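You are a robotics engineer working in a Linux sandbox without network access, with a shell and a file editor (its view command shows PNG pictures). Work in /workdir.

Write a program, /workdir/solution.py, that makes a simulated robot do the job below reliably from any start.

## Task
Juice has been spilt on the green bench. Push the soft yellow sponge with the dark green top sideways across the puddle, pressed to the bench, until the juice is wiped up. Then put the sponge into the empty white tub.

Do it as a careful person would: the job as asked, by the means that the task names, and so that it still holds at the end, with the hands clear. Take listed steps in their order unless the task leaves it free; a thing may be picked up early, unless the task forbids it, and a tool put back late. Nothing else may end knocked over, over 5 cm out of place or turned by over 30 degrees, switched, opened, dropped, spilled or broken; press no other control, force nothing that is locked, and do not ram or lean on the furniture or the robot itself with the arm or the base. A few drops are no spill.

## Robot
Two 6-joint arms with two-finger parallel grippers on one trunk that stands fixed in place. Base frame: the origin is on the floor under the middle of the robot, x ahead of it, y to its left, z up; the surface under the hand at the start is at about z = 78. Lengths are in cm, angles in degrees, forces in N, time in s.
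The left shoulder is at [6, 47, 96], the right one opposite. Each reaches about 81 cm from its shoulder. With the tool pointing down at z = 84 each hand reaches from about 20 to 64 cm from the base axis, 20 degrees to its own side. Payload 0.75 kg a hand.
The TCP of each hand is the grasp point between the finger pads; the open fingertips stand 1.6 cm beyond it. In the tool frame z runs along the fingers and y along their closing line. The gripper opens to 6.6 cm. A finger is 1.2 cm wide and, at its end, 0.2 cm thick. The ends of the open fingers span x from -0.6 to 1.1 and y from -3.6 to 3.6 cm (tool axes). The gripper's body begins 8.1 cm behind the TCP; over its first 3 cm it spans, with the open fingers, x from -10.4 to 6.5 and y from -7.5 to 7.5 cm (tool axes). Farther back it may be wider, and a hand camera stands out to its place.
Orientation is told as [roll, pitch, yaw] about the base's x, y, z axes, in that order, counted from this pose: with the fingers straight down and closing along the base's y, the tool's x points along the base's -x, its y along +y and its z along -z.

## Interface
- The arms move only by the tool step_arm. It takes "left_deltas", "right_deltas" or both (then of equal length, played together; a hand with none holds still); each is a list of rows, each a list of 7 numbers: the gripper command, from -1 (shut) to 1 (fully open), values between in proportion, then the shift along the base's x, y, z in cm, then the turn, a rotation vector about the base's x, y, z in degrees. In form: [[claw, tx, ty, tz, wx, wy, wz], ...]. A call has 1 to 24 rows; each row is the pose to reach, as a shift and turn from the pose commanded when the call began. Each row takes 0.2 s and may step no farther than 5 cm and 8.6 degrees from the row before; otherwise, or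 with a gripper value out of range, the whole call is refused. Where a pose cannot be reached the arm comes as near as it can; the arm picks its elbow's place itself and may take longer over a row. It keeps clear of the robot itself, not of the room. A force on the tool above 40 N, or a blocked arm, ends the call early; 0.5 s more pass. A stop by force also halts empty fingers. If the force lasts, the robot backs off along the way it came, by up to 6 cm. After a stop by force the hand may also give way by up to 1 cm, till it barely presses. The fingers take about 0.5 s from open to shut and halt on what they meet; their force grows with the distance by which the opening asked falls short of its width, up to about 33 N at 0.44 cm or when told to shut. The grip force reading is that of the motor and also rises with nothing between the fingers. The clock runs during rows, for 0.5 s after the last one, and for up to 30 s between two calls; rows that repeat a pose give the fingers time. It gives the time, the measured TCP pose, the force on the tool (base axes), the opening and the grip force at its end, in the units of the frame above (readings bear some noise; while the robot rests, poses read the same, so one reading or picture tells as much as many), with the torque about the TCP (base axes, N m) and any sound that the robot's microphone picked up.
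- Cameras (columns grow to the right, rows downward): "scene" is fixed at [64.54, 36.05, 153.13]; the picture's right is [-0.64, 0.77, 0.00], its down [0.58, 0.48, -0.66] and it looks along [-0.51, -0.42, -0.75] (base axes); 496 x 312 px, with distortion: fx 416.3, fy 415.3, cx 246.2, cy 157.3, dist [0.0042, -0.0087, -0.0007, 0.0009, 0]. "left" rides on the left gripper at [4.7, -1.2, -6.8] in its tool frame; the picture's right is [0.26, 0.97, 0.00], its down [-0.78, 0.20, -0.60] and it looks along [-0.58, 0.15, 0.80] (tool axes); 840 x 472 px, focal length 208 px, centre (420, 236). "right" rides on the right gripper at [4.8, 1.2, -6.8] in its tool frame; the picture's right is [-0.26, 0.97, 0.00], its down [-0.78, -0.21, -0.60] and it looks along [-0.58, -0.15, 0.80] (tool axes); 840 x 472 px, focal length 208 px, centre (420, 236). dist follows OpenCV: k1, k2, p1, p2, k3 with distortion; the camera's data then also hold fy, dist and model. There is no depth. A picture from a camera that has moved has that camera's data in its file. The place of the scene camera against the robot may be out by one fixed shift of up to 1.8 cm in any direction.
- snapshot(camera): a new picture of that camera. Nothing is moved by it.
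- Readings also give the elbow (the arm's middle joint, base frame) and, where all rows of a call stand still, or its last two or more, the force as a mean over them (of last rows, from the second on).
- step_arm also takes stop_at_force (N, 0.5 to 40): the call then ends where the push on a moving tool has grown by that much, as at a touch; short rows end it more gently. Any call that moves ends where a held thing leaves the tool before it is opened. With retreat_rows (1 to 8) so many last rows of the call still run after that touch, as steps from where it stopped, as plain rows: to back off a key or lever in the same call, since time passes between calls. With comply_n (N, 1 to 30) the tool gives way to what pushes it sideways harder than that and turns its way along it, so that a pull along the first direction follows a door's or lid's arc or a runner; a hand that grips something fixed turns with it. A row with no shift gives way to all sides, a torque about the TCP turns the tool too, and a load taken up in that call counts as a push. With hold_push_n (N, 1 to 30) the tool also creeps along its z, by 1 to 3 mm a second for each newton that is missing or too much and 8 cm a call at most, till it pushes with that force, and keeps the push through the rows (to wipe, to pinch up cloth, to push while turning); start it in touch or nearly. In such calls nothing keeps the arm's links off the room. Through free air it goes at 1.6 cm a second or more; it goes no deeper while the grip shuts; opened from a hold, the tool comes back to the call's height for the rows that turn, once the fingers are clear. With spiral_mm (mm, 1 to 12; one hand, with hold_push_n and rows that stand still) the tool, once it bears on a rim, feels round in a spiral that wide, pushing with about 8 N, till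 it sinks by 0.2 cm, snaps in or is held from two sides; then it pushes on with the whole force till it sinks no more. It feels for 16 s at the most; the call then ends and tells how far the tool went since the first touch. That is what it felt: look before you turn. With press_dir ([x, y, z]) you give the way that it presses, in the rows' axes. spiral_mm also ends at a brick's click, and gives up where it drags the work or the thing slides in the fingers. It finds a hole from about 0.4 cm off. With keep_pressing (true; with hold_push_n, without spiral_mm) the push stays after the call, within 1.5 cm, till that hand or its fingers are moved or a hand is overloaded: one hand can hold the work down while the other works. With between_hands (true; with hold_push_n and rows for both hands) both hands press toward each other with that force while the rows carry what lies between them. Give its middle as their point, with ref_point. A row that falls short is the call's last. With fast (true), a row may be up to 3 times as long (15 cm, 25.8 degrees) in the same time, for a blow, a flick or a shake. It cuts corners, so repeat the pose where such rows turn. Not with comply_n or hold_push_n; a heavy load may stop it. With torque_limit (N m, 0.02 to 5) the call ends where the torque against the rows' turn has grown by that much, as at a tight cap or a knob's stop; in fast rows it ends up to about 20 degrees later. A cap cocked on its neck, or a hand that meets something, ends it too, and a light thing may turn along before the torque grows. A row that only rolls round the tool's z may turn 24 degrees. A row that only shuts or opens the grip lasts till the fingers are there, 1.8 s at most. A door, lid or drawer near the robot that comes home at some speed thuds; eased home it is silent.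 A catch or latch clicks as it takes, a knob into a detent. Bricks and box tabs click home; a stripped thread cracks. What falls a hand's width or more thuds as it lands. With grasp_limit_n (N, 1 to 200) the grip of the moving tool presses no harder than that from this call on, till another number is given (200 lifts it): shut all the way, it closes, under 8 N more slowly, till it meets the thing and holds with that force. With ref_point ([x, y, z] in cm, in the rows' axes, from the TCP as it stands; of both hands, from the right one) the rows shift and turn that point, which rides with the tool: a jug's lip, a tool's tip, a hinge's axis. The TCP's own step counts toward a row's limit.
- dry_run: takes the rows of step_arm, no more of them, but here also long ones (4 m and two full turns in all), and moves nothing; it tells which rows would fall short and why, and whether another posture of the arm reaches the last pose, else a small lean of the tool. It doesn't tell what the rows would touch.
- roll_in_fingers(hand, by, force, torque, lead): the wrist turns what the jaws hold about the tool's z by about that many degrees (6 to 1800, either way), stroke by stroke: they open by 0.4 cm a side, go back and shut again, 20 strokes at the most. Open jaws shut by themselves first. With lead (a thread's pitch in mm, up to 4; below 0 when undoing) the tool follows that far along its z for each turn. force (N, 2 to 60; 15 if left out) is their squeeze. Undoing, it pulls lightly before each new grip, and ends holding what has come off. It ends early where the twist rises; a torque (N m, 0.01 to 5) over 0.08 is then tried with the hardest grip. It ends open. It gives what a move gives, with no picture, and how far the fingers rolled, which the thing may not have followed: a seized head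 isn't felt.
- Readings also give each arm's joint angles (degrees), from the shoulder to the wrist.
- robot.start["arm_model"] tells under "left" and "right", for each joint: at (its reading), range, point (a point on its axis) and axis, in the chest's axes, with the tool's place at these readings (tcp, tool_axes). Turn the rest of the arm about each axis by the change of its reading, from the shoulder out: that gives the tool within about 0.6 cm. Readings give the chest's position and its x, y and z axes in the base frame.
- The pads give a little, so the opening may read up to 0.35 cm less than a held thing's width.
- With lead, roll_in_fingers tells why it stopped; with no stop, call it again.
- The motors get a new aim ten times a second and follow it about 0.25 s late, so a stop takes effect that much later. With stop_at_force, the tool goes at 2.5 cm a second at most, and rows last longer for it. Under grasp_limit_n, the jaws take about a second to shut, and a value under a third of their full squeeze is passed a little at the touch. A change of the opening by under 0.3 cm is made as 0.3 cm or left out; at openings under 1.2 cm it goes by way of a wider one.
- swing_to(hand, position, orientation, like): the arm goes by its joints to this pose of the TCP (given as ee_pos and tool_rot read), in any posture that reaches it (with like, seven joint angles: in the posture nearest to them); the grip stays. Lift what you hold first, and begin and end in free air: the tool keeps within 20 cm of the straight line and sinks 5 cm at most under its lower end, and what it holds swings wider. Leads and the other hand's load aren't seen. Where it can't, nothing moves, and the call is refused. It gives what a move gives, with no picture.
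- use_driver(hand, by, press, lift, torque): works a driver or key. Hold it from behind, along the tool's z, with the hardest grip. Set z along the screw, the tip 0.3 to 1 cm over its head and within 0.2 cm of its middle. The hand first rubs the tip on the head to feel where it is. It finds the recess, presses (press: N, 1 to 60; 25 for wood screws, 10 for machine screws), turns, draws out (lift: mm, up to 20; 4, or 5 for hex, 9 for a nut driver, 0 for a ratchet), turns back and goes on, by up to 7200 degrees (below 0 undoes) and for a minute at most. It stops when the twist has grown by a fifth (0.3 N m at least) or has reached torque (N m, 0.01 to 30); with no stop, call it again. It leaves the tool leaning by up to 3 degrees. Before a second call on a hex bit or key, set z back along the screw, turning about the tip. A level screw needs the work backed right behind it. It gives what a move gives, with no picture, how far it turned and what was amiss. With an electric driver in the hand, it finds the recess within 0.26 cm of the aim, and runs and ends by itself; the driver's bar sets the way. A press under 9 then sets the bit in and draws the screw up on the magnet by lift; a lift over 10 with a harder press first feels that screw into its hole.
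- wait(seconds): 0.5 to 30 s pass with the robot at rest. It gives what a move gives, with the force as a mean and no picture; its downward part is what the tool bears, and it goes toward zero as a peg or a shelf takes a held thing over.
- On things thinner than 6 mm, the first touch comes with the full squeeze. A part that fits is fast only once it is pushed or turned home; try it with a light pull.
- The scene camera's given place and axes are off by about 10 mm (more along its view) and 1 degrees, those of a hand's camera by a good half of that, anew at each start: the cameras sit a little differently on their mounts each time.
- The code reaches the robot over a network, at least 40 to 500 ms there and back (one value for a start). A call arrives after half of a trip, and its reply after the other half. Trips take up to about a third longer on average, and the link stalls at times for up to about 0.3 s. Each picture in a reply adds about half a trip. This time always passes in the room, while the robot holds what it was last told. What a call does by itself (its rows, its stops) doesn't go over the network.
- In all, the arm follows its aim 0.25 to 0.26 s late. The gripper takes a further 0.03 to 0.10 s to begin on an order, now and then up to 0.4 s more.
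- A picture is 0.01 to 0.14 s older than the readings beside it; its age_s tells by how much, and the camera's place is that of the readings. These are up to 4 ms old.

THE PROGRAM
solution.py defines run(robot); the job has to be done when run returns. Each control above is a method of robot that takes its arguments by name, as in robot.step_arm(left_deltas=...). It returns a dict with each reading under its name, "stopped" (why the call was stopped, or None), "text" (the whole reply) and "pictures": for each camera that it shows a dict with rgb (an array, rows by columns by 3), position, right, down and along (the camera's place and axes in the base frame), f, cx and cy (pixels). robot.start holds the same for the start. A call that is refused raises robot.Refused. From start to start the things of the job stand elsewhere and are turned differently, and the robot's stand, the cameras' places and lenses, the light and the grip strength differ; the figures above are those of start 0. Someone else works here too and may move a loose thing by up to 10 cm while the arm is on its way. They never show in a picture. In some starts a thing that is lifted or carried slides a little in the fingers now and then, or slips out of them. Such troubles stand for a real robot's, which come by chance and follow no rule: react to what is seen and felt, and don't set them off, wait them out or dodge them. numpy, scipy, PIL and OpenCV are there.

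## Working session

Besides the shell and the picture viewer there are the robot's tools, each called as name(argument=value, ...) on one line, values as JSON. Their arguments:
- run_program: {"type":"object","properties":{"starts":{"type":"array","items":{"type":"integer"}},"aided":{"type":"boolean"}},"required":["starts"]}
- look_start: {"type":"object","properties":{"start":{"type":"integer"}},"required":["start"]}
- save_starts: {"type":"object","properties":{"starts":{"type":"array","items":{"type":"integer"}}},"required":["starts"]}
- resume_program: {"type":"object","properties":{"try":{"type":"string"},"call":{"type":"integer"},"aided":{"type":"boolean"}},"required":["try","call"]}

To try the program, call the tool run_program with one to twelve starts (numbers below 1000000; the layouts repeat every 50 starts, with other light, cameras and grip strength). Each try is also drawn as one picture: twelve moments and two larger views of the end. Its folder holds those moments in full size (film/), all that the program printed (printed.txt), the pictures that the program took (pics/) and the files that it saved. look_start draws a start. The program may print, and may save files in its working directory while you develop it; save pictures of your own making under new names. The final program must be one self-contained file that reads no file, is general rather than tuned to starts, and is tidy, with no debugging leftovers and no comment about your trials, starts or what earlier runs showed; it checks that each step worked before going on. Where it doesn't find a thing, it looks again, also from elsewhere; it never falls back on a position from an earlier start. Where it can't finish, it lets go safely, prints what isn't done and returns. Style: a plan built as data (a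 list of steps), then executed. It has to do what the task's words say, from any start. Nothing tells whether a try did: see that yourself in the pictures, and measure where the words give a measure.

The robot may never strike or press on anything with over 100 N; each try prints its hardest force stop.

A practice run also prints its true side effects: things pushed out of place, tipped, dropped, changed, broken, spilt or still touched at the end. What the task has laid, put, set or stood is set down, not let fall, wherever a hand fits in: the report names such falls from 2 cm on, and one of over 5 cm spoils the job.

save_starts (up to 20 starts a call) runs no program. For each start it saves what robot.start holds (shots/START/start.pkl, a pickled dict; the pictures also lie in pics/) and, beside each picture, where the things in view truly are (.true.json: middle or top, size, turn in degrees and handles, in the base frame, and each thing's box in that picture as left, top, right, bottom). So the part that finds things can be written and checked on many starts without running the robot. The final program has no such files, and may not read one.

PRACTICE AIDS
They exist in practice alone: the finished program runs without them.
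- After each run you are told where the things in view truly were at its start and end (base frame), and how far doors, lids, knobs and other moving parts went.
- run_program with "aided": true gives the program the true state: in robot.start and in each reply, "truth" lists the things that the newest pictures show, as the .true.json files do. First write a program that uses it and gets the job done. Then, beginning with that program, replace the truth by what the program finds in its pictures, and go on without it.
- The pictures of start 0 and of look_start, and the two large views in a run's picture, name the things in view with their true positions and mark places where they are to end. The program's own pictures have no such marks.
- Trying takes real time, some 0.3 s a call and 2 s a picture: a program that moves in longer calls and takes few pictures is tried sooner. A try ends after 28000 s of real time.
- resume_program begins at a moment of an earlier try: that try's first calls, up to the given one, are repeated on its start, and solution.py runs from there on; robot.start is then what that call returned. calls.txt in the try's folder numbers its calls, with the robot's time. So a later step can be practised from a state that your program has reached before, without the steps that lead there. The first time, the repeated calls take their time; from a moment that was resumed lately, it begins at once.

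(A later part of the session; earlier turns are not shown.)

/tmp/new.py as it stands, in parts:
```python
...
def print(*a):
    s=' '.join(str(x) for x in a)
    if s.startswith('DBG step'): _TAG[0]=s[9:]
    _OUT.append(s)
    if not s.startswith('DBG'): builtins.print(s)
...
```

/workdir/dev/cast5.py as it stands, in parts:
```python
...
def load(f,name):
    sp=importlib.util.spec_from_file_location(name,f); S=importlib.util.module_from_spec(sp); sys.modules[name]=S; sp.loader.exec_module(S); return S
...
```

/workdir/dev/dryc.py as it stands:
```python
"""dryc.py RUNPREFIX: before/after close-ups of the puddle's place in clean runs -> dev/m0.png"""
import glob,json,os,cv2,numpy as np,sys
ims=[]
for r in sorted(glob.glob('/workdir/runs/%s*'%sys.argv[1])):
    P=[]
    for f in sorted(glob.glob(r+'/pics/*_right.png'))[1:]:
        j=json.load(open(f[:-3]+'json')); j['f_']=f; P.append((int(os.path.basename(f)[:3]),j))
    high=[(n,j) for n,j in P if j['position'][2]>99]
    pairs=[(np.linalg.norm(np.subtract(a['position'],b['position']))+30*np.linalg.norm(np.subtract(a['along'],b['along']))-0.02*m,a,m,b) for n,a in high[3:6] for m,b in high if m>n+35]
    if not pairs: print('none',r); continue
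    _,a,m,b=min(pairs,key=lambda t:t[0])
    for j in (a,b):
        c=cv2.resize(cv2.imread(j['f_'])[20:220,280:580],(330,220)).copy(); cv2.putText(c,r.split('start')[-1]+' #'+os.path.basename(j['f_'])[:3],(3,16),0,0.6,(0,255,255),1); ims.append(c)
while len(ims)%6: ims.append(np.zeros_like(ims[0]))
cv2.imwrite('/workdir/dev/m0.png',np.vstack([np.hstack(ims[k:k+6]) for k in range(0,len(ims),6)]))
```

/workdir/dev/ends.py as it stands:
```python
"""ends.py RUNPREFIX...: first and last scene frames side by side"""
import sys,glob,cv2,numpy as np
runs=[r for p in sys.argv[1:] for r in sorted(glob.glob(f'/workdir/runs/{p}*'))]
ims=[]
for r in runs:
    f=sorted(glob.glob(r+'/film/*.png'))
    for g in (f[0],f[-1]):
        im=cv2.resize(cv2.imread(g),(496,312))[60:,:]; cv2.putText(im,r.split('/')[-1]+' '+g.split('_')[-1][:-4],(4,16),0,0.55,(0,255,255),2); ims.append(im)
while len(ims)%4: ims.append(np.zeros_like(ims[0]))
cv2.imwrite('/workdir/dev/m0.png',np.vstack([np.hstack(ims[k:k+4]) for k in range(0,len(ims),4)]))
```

```bash
cd /workdir && python3 dev/ends.py 062 && cp dev/m0.png dev/m_ends062.png && python3 dev/dryc.py 062 && cp dev/m0.png dev/m_dry062.png; for d in runs/062_*; do echo $d $(cat $d/printed.txt | tr '\n' ' '); done; echo; tail -n 32 runs/061_start3003/calls.txt | cut -c1-200; echo; grep -il "held thing\|stopped" runs/06[12]_*/calls.txt; grep -i "held thing\|stopped" runs/06[12]_*/calls.txt | cut -c1-220 | head -30; cmp solution.py dev/keep/v9_clean.py && echo same
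```

```text
runs/062_start3004 The juice is wiped up and the sponge is in the tub.
runs/062_start3005 The juice is wiped up and the sponge is in the tub.
runs/062_start3006 The juice is wiped up and the sponge is in the tub.
runs/062_start3008 The juice is wiped up and the sponge is in the tub.
runs/062_start3010 The juice is wiped up and the sponge is in the tub.
runs/062_start3023 The juice is wiped up and the sponge is in the tub.
runs/062_start3031 The juice is wiped up and the sponge is in the tub.
runs/062_start3034 The juice is wiped up and the sponge is in the tub.
runs/062_start3035 The juice is wiped up and the sponge is in the tub.
runs/062_start3041 The juice is wiped up and the sponge is in the tub.
runs/062_start3076 The juice is wiped up and the sponge is in the tub.
runs/062_start3088 The juice is wiped up and the sponge is in the tub.

69 95.7 s step_arm
70 96.5 s step_arm
71 98.2 s step_arm
72 99.6 s step_arm
73 100.7 s step_arm
74 101.9 s step_arm
75 104.0 s step_arm
76 104.1 s snapshot
77 105.4 s step_arm
78 107.6 s step_arm
79 108.7 s step_arm
80 110.3 s step_arm
81 111.5 s step_arm
82 114.5 s step_arm
83 114.6 s snapshot
84 116.3 s step_arm
85 116.5 s snapshot
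86 118.2 s step_arm
87 118.3 s snapshot
88 119.8 s step_arm
89 121.9 s step_arm
90 124.5 s step_arm
91 125.6 s step_arm
92 126.6 s step_arm
93 127.9 s step_arm
94 129.3 s step_arm
95 129.4 s snapshot
96 131.2 s step_arm
97 133.4 s step_arm
98 133.5 s snapshot
99 133.9 s snapshot
100 136.2 s step_arm

same
```

View /workdir/dev/m_ends062.png

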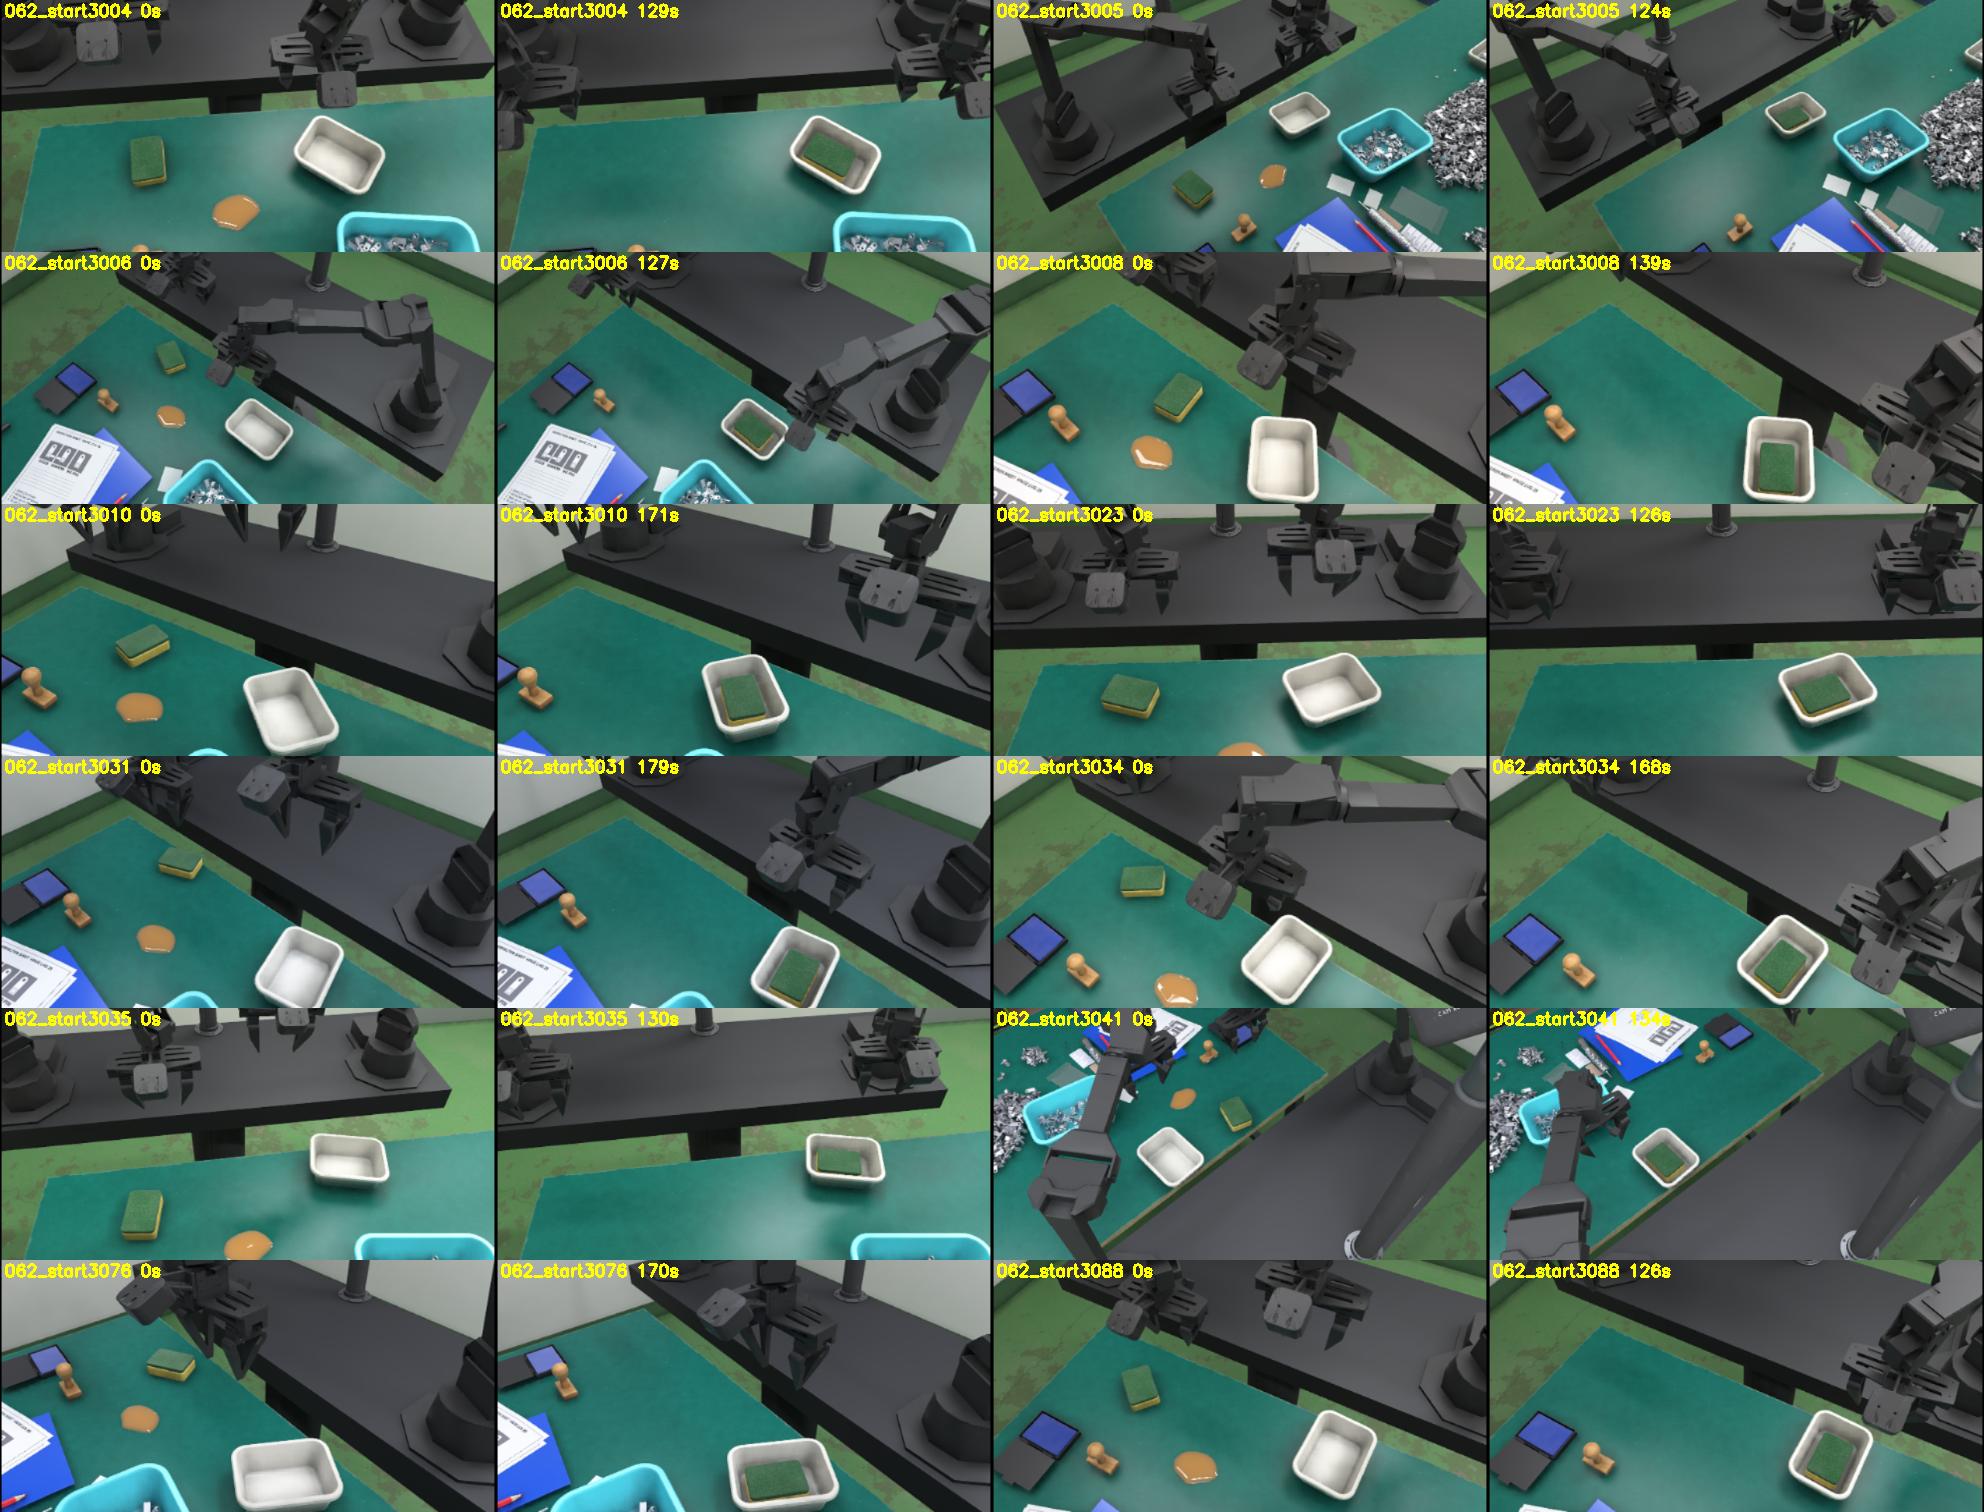

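View /workdir/dev/m_dry062.png

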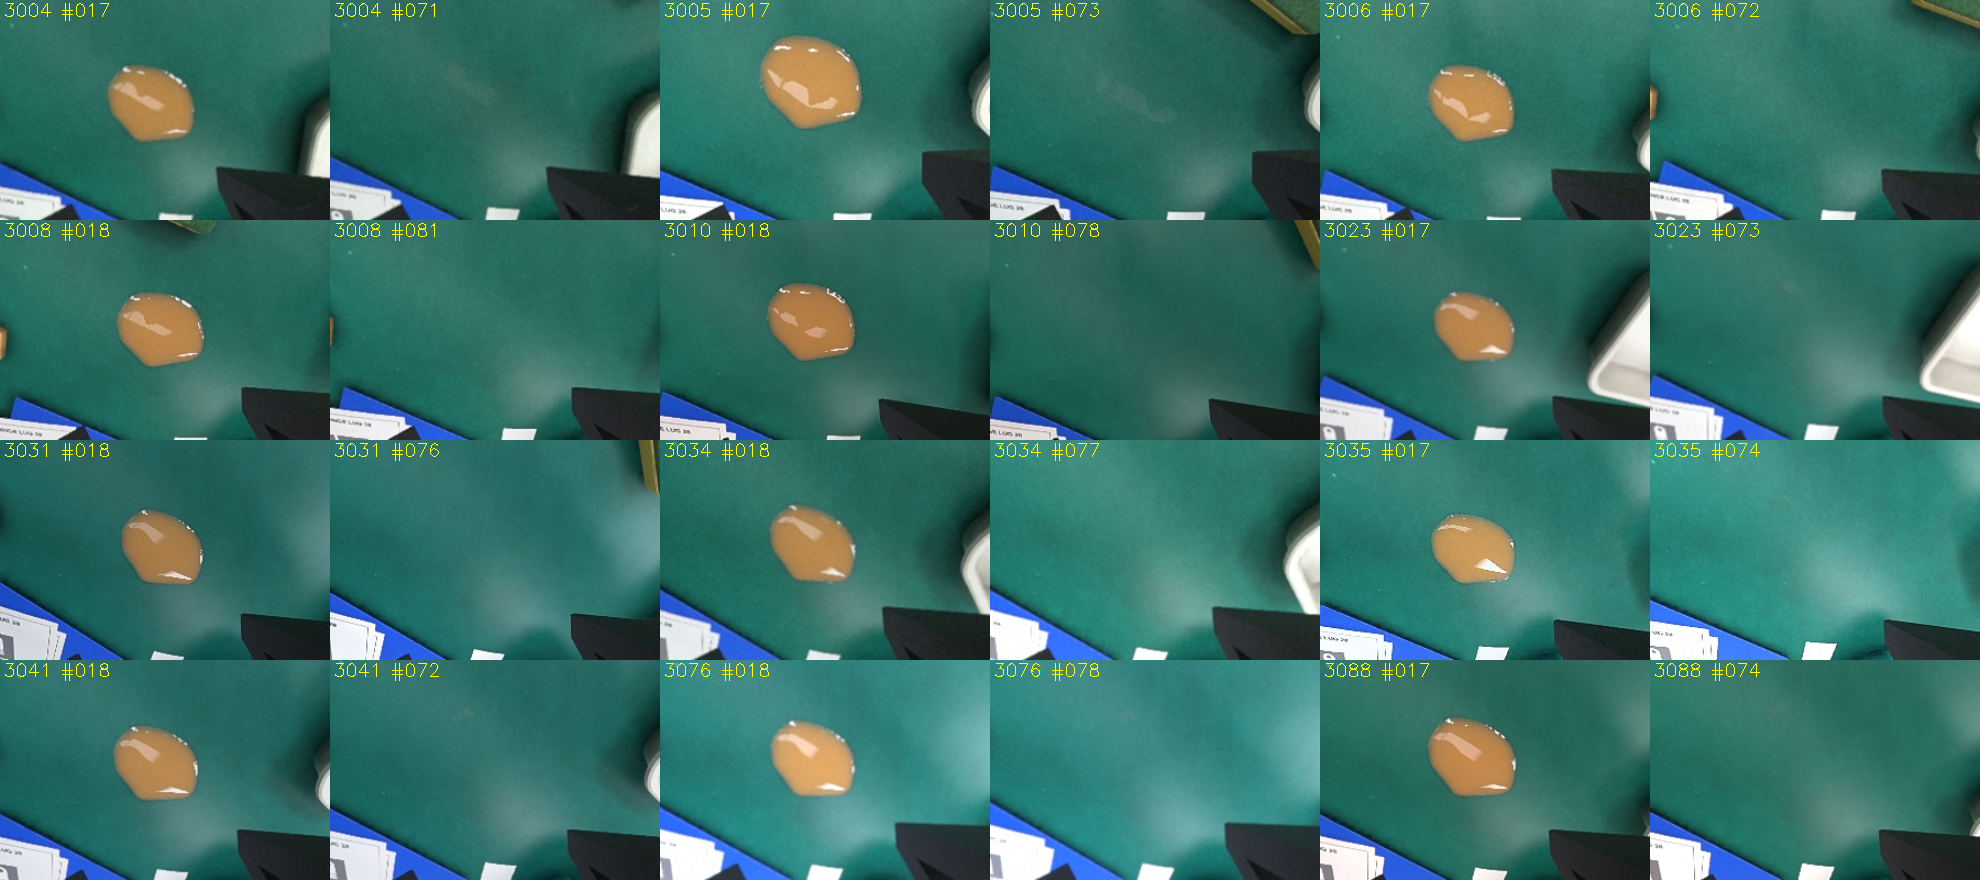

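```bash
cd /workdir && python3 - <<'E'
import glob, json, cv2, numpy as np, os
rows=[]
for d in ("runs/061_start3003","runs/062_start3010"):
    fs=sorted(glob.glob(d+"/pics/*_left.png"))
    snaps=[int(l.split()[0]) for l in open(d+"/calls.txt") if "snapshot" in l and l.split()[0].isdigit()]
    print(d, snaps[-9:], [os.path.basename(f) for f in fs[-9:]])
    ims=[]
    for f in fs[-8:-2]:
        j=json.load(open(f[:-4]+".json"))
        im=cv2.resize(cv2.imread(f),(630,354))
        cv2.putText(im,d[-4:]+" "+os.path.basename(f)+" cam "+str(np.round(j["position"],1)),(5,20),0,0.55,(0,255,255),2)
        ims.append(im)
    rows+= [np.hstack(ims[:3]),np.hstack(ims[3:])]
cv2.imwrite("dev/m_tubmoves.png",np.vstack(rows))
E
```

```text
runs/061_start3003 [66, 68, 76, 83, 85, 87, 95, 98, 99] ['080_left.png', '083_left.png', '092_left.png', '101_left.png', '103_left.png', '106_left.png', '115_left.png', '119_left.png', '120_left.png']
runs/062_start3010 [72, 79, 86, 88, 90, 92, 101, 104, 105] ['091_left.png', '099_left.png', '108_left.png', '110_left.png', '112_left.png', '115_left.png', '125_left.png', '129_left.png', '130_left.png']
```

View /workdir/dev/m_tubmoves.png

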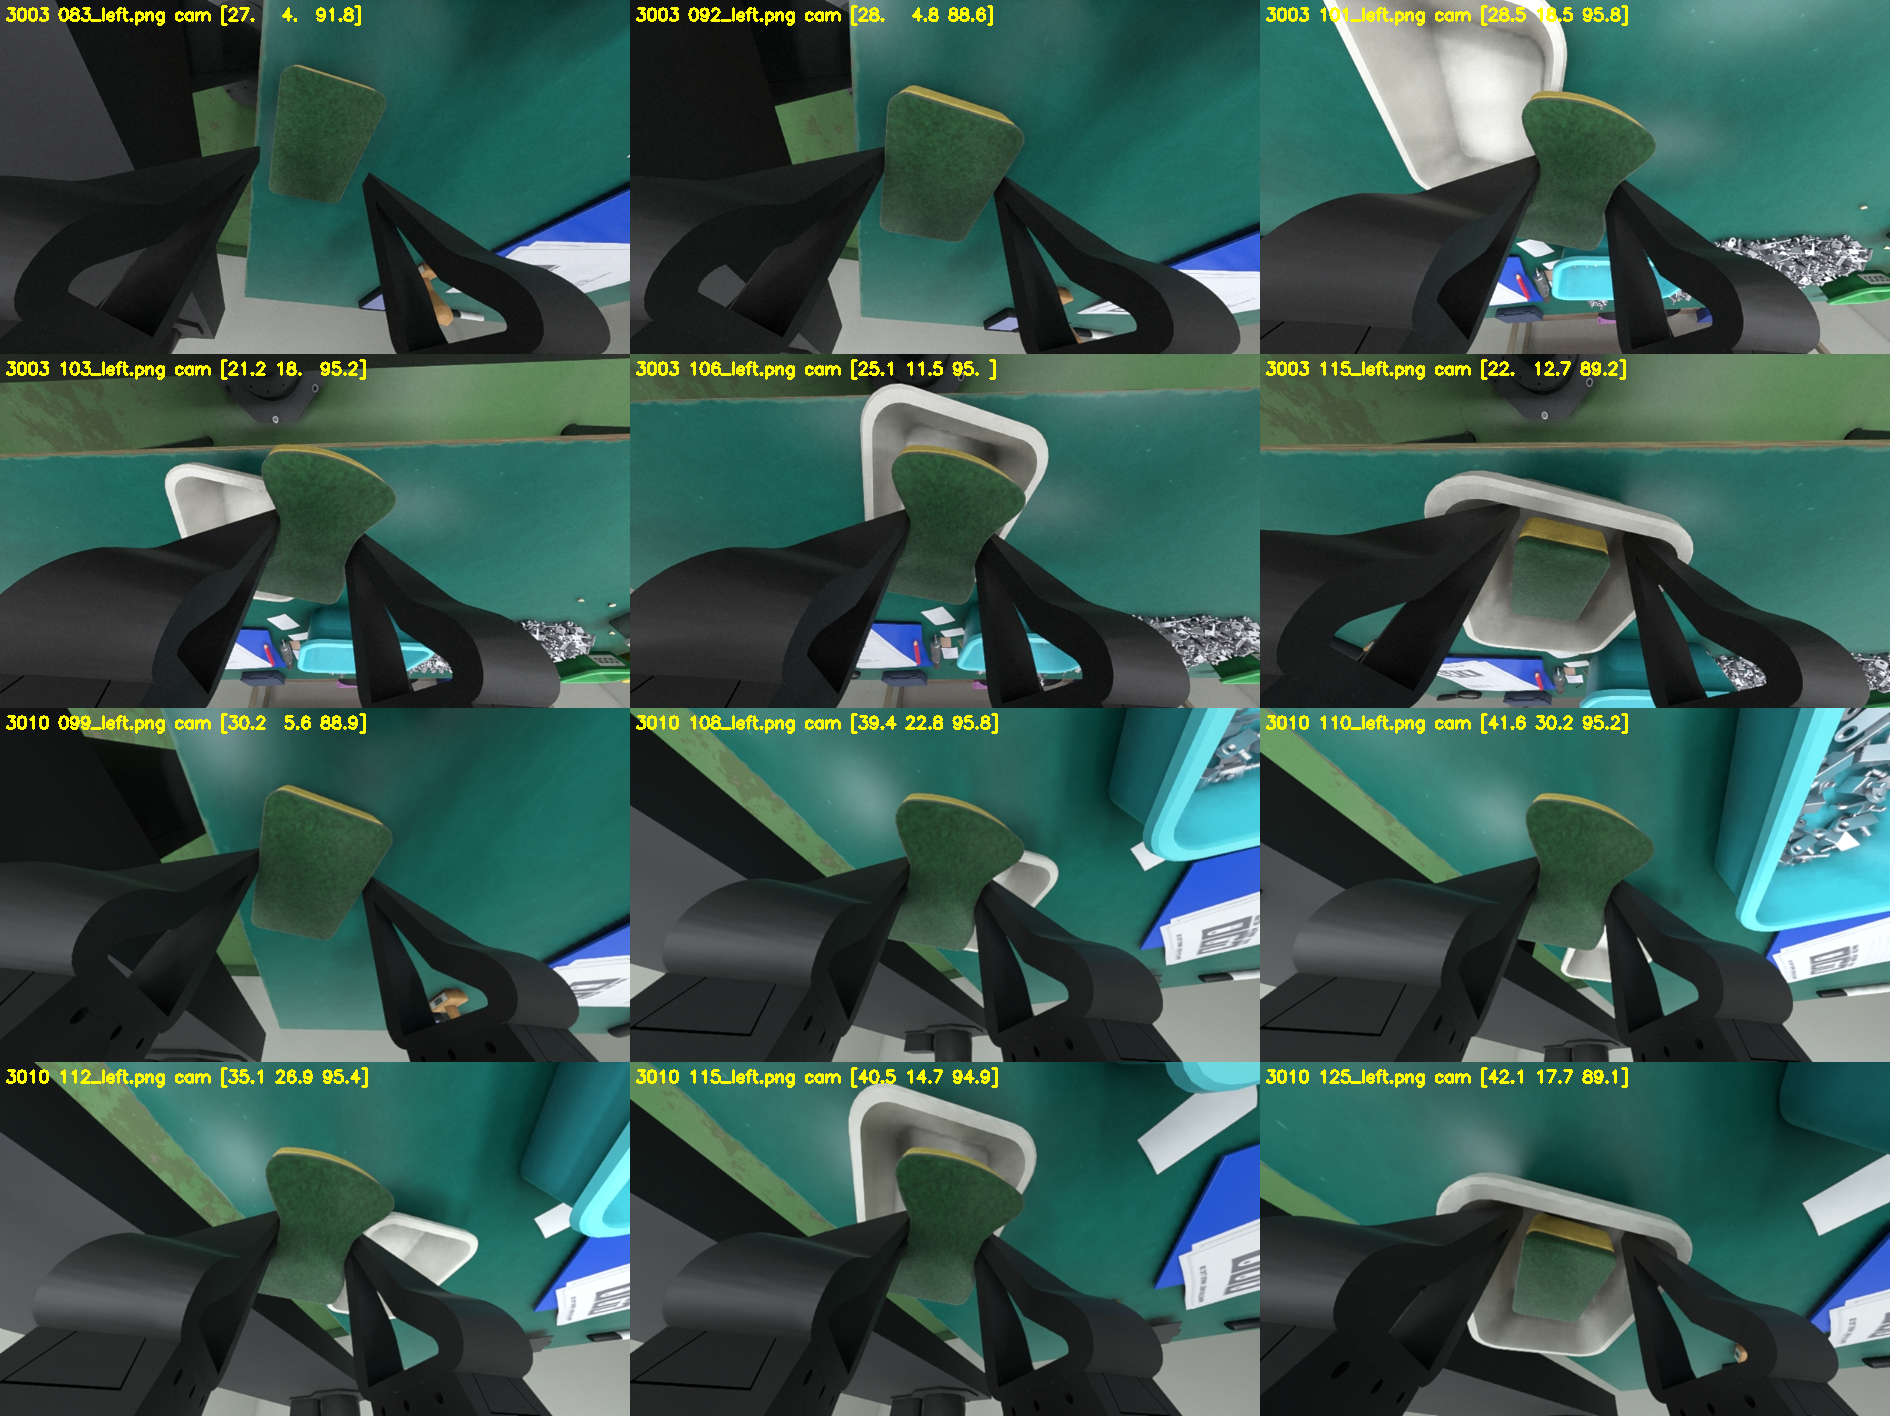

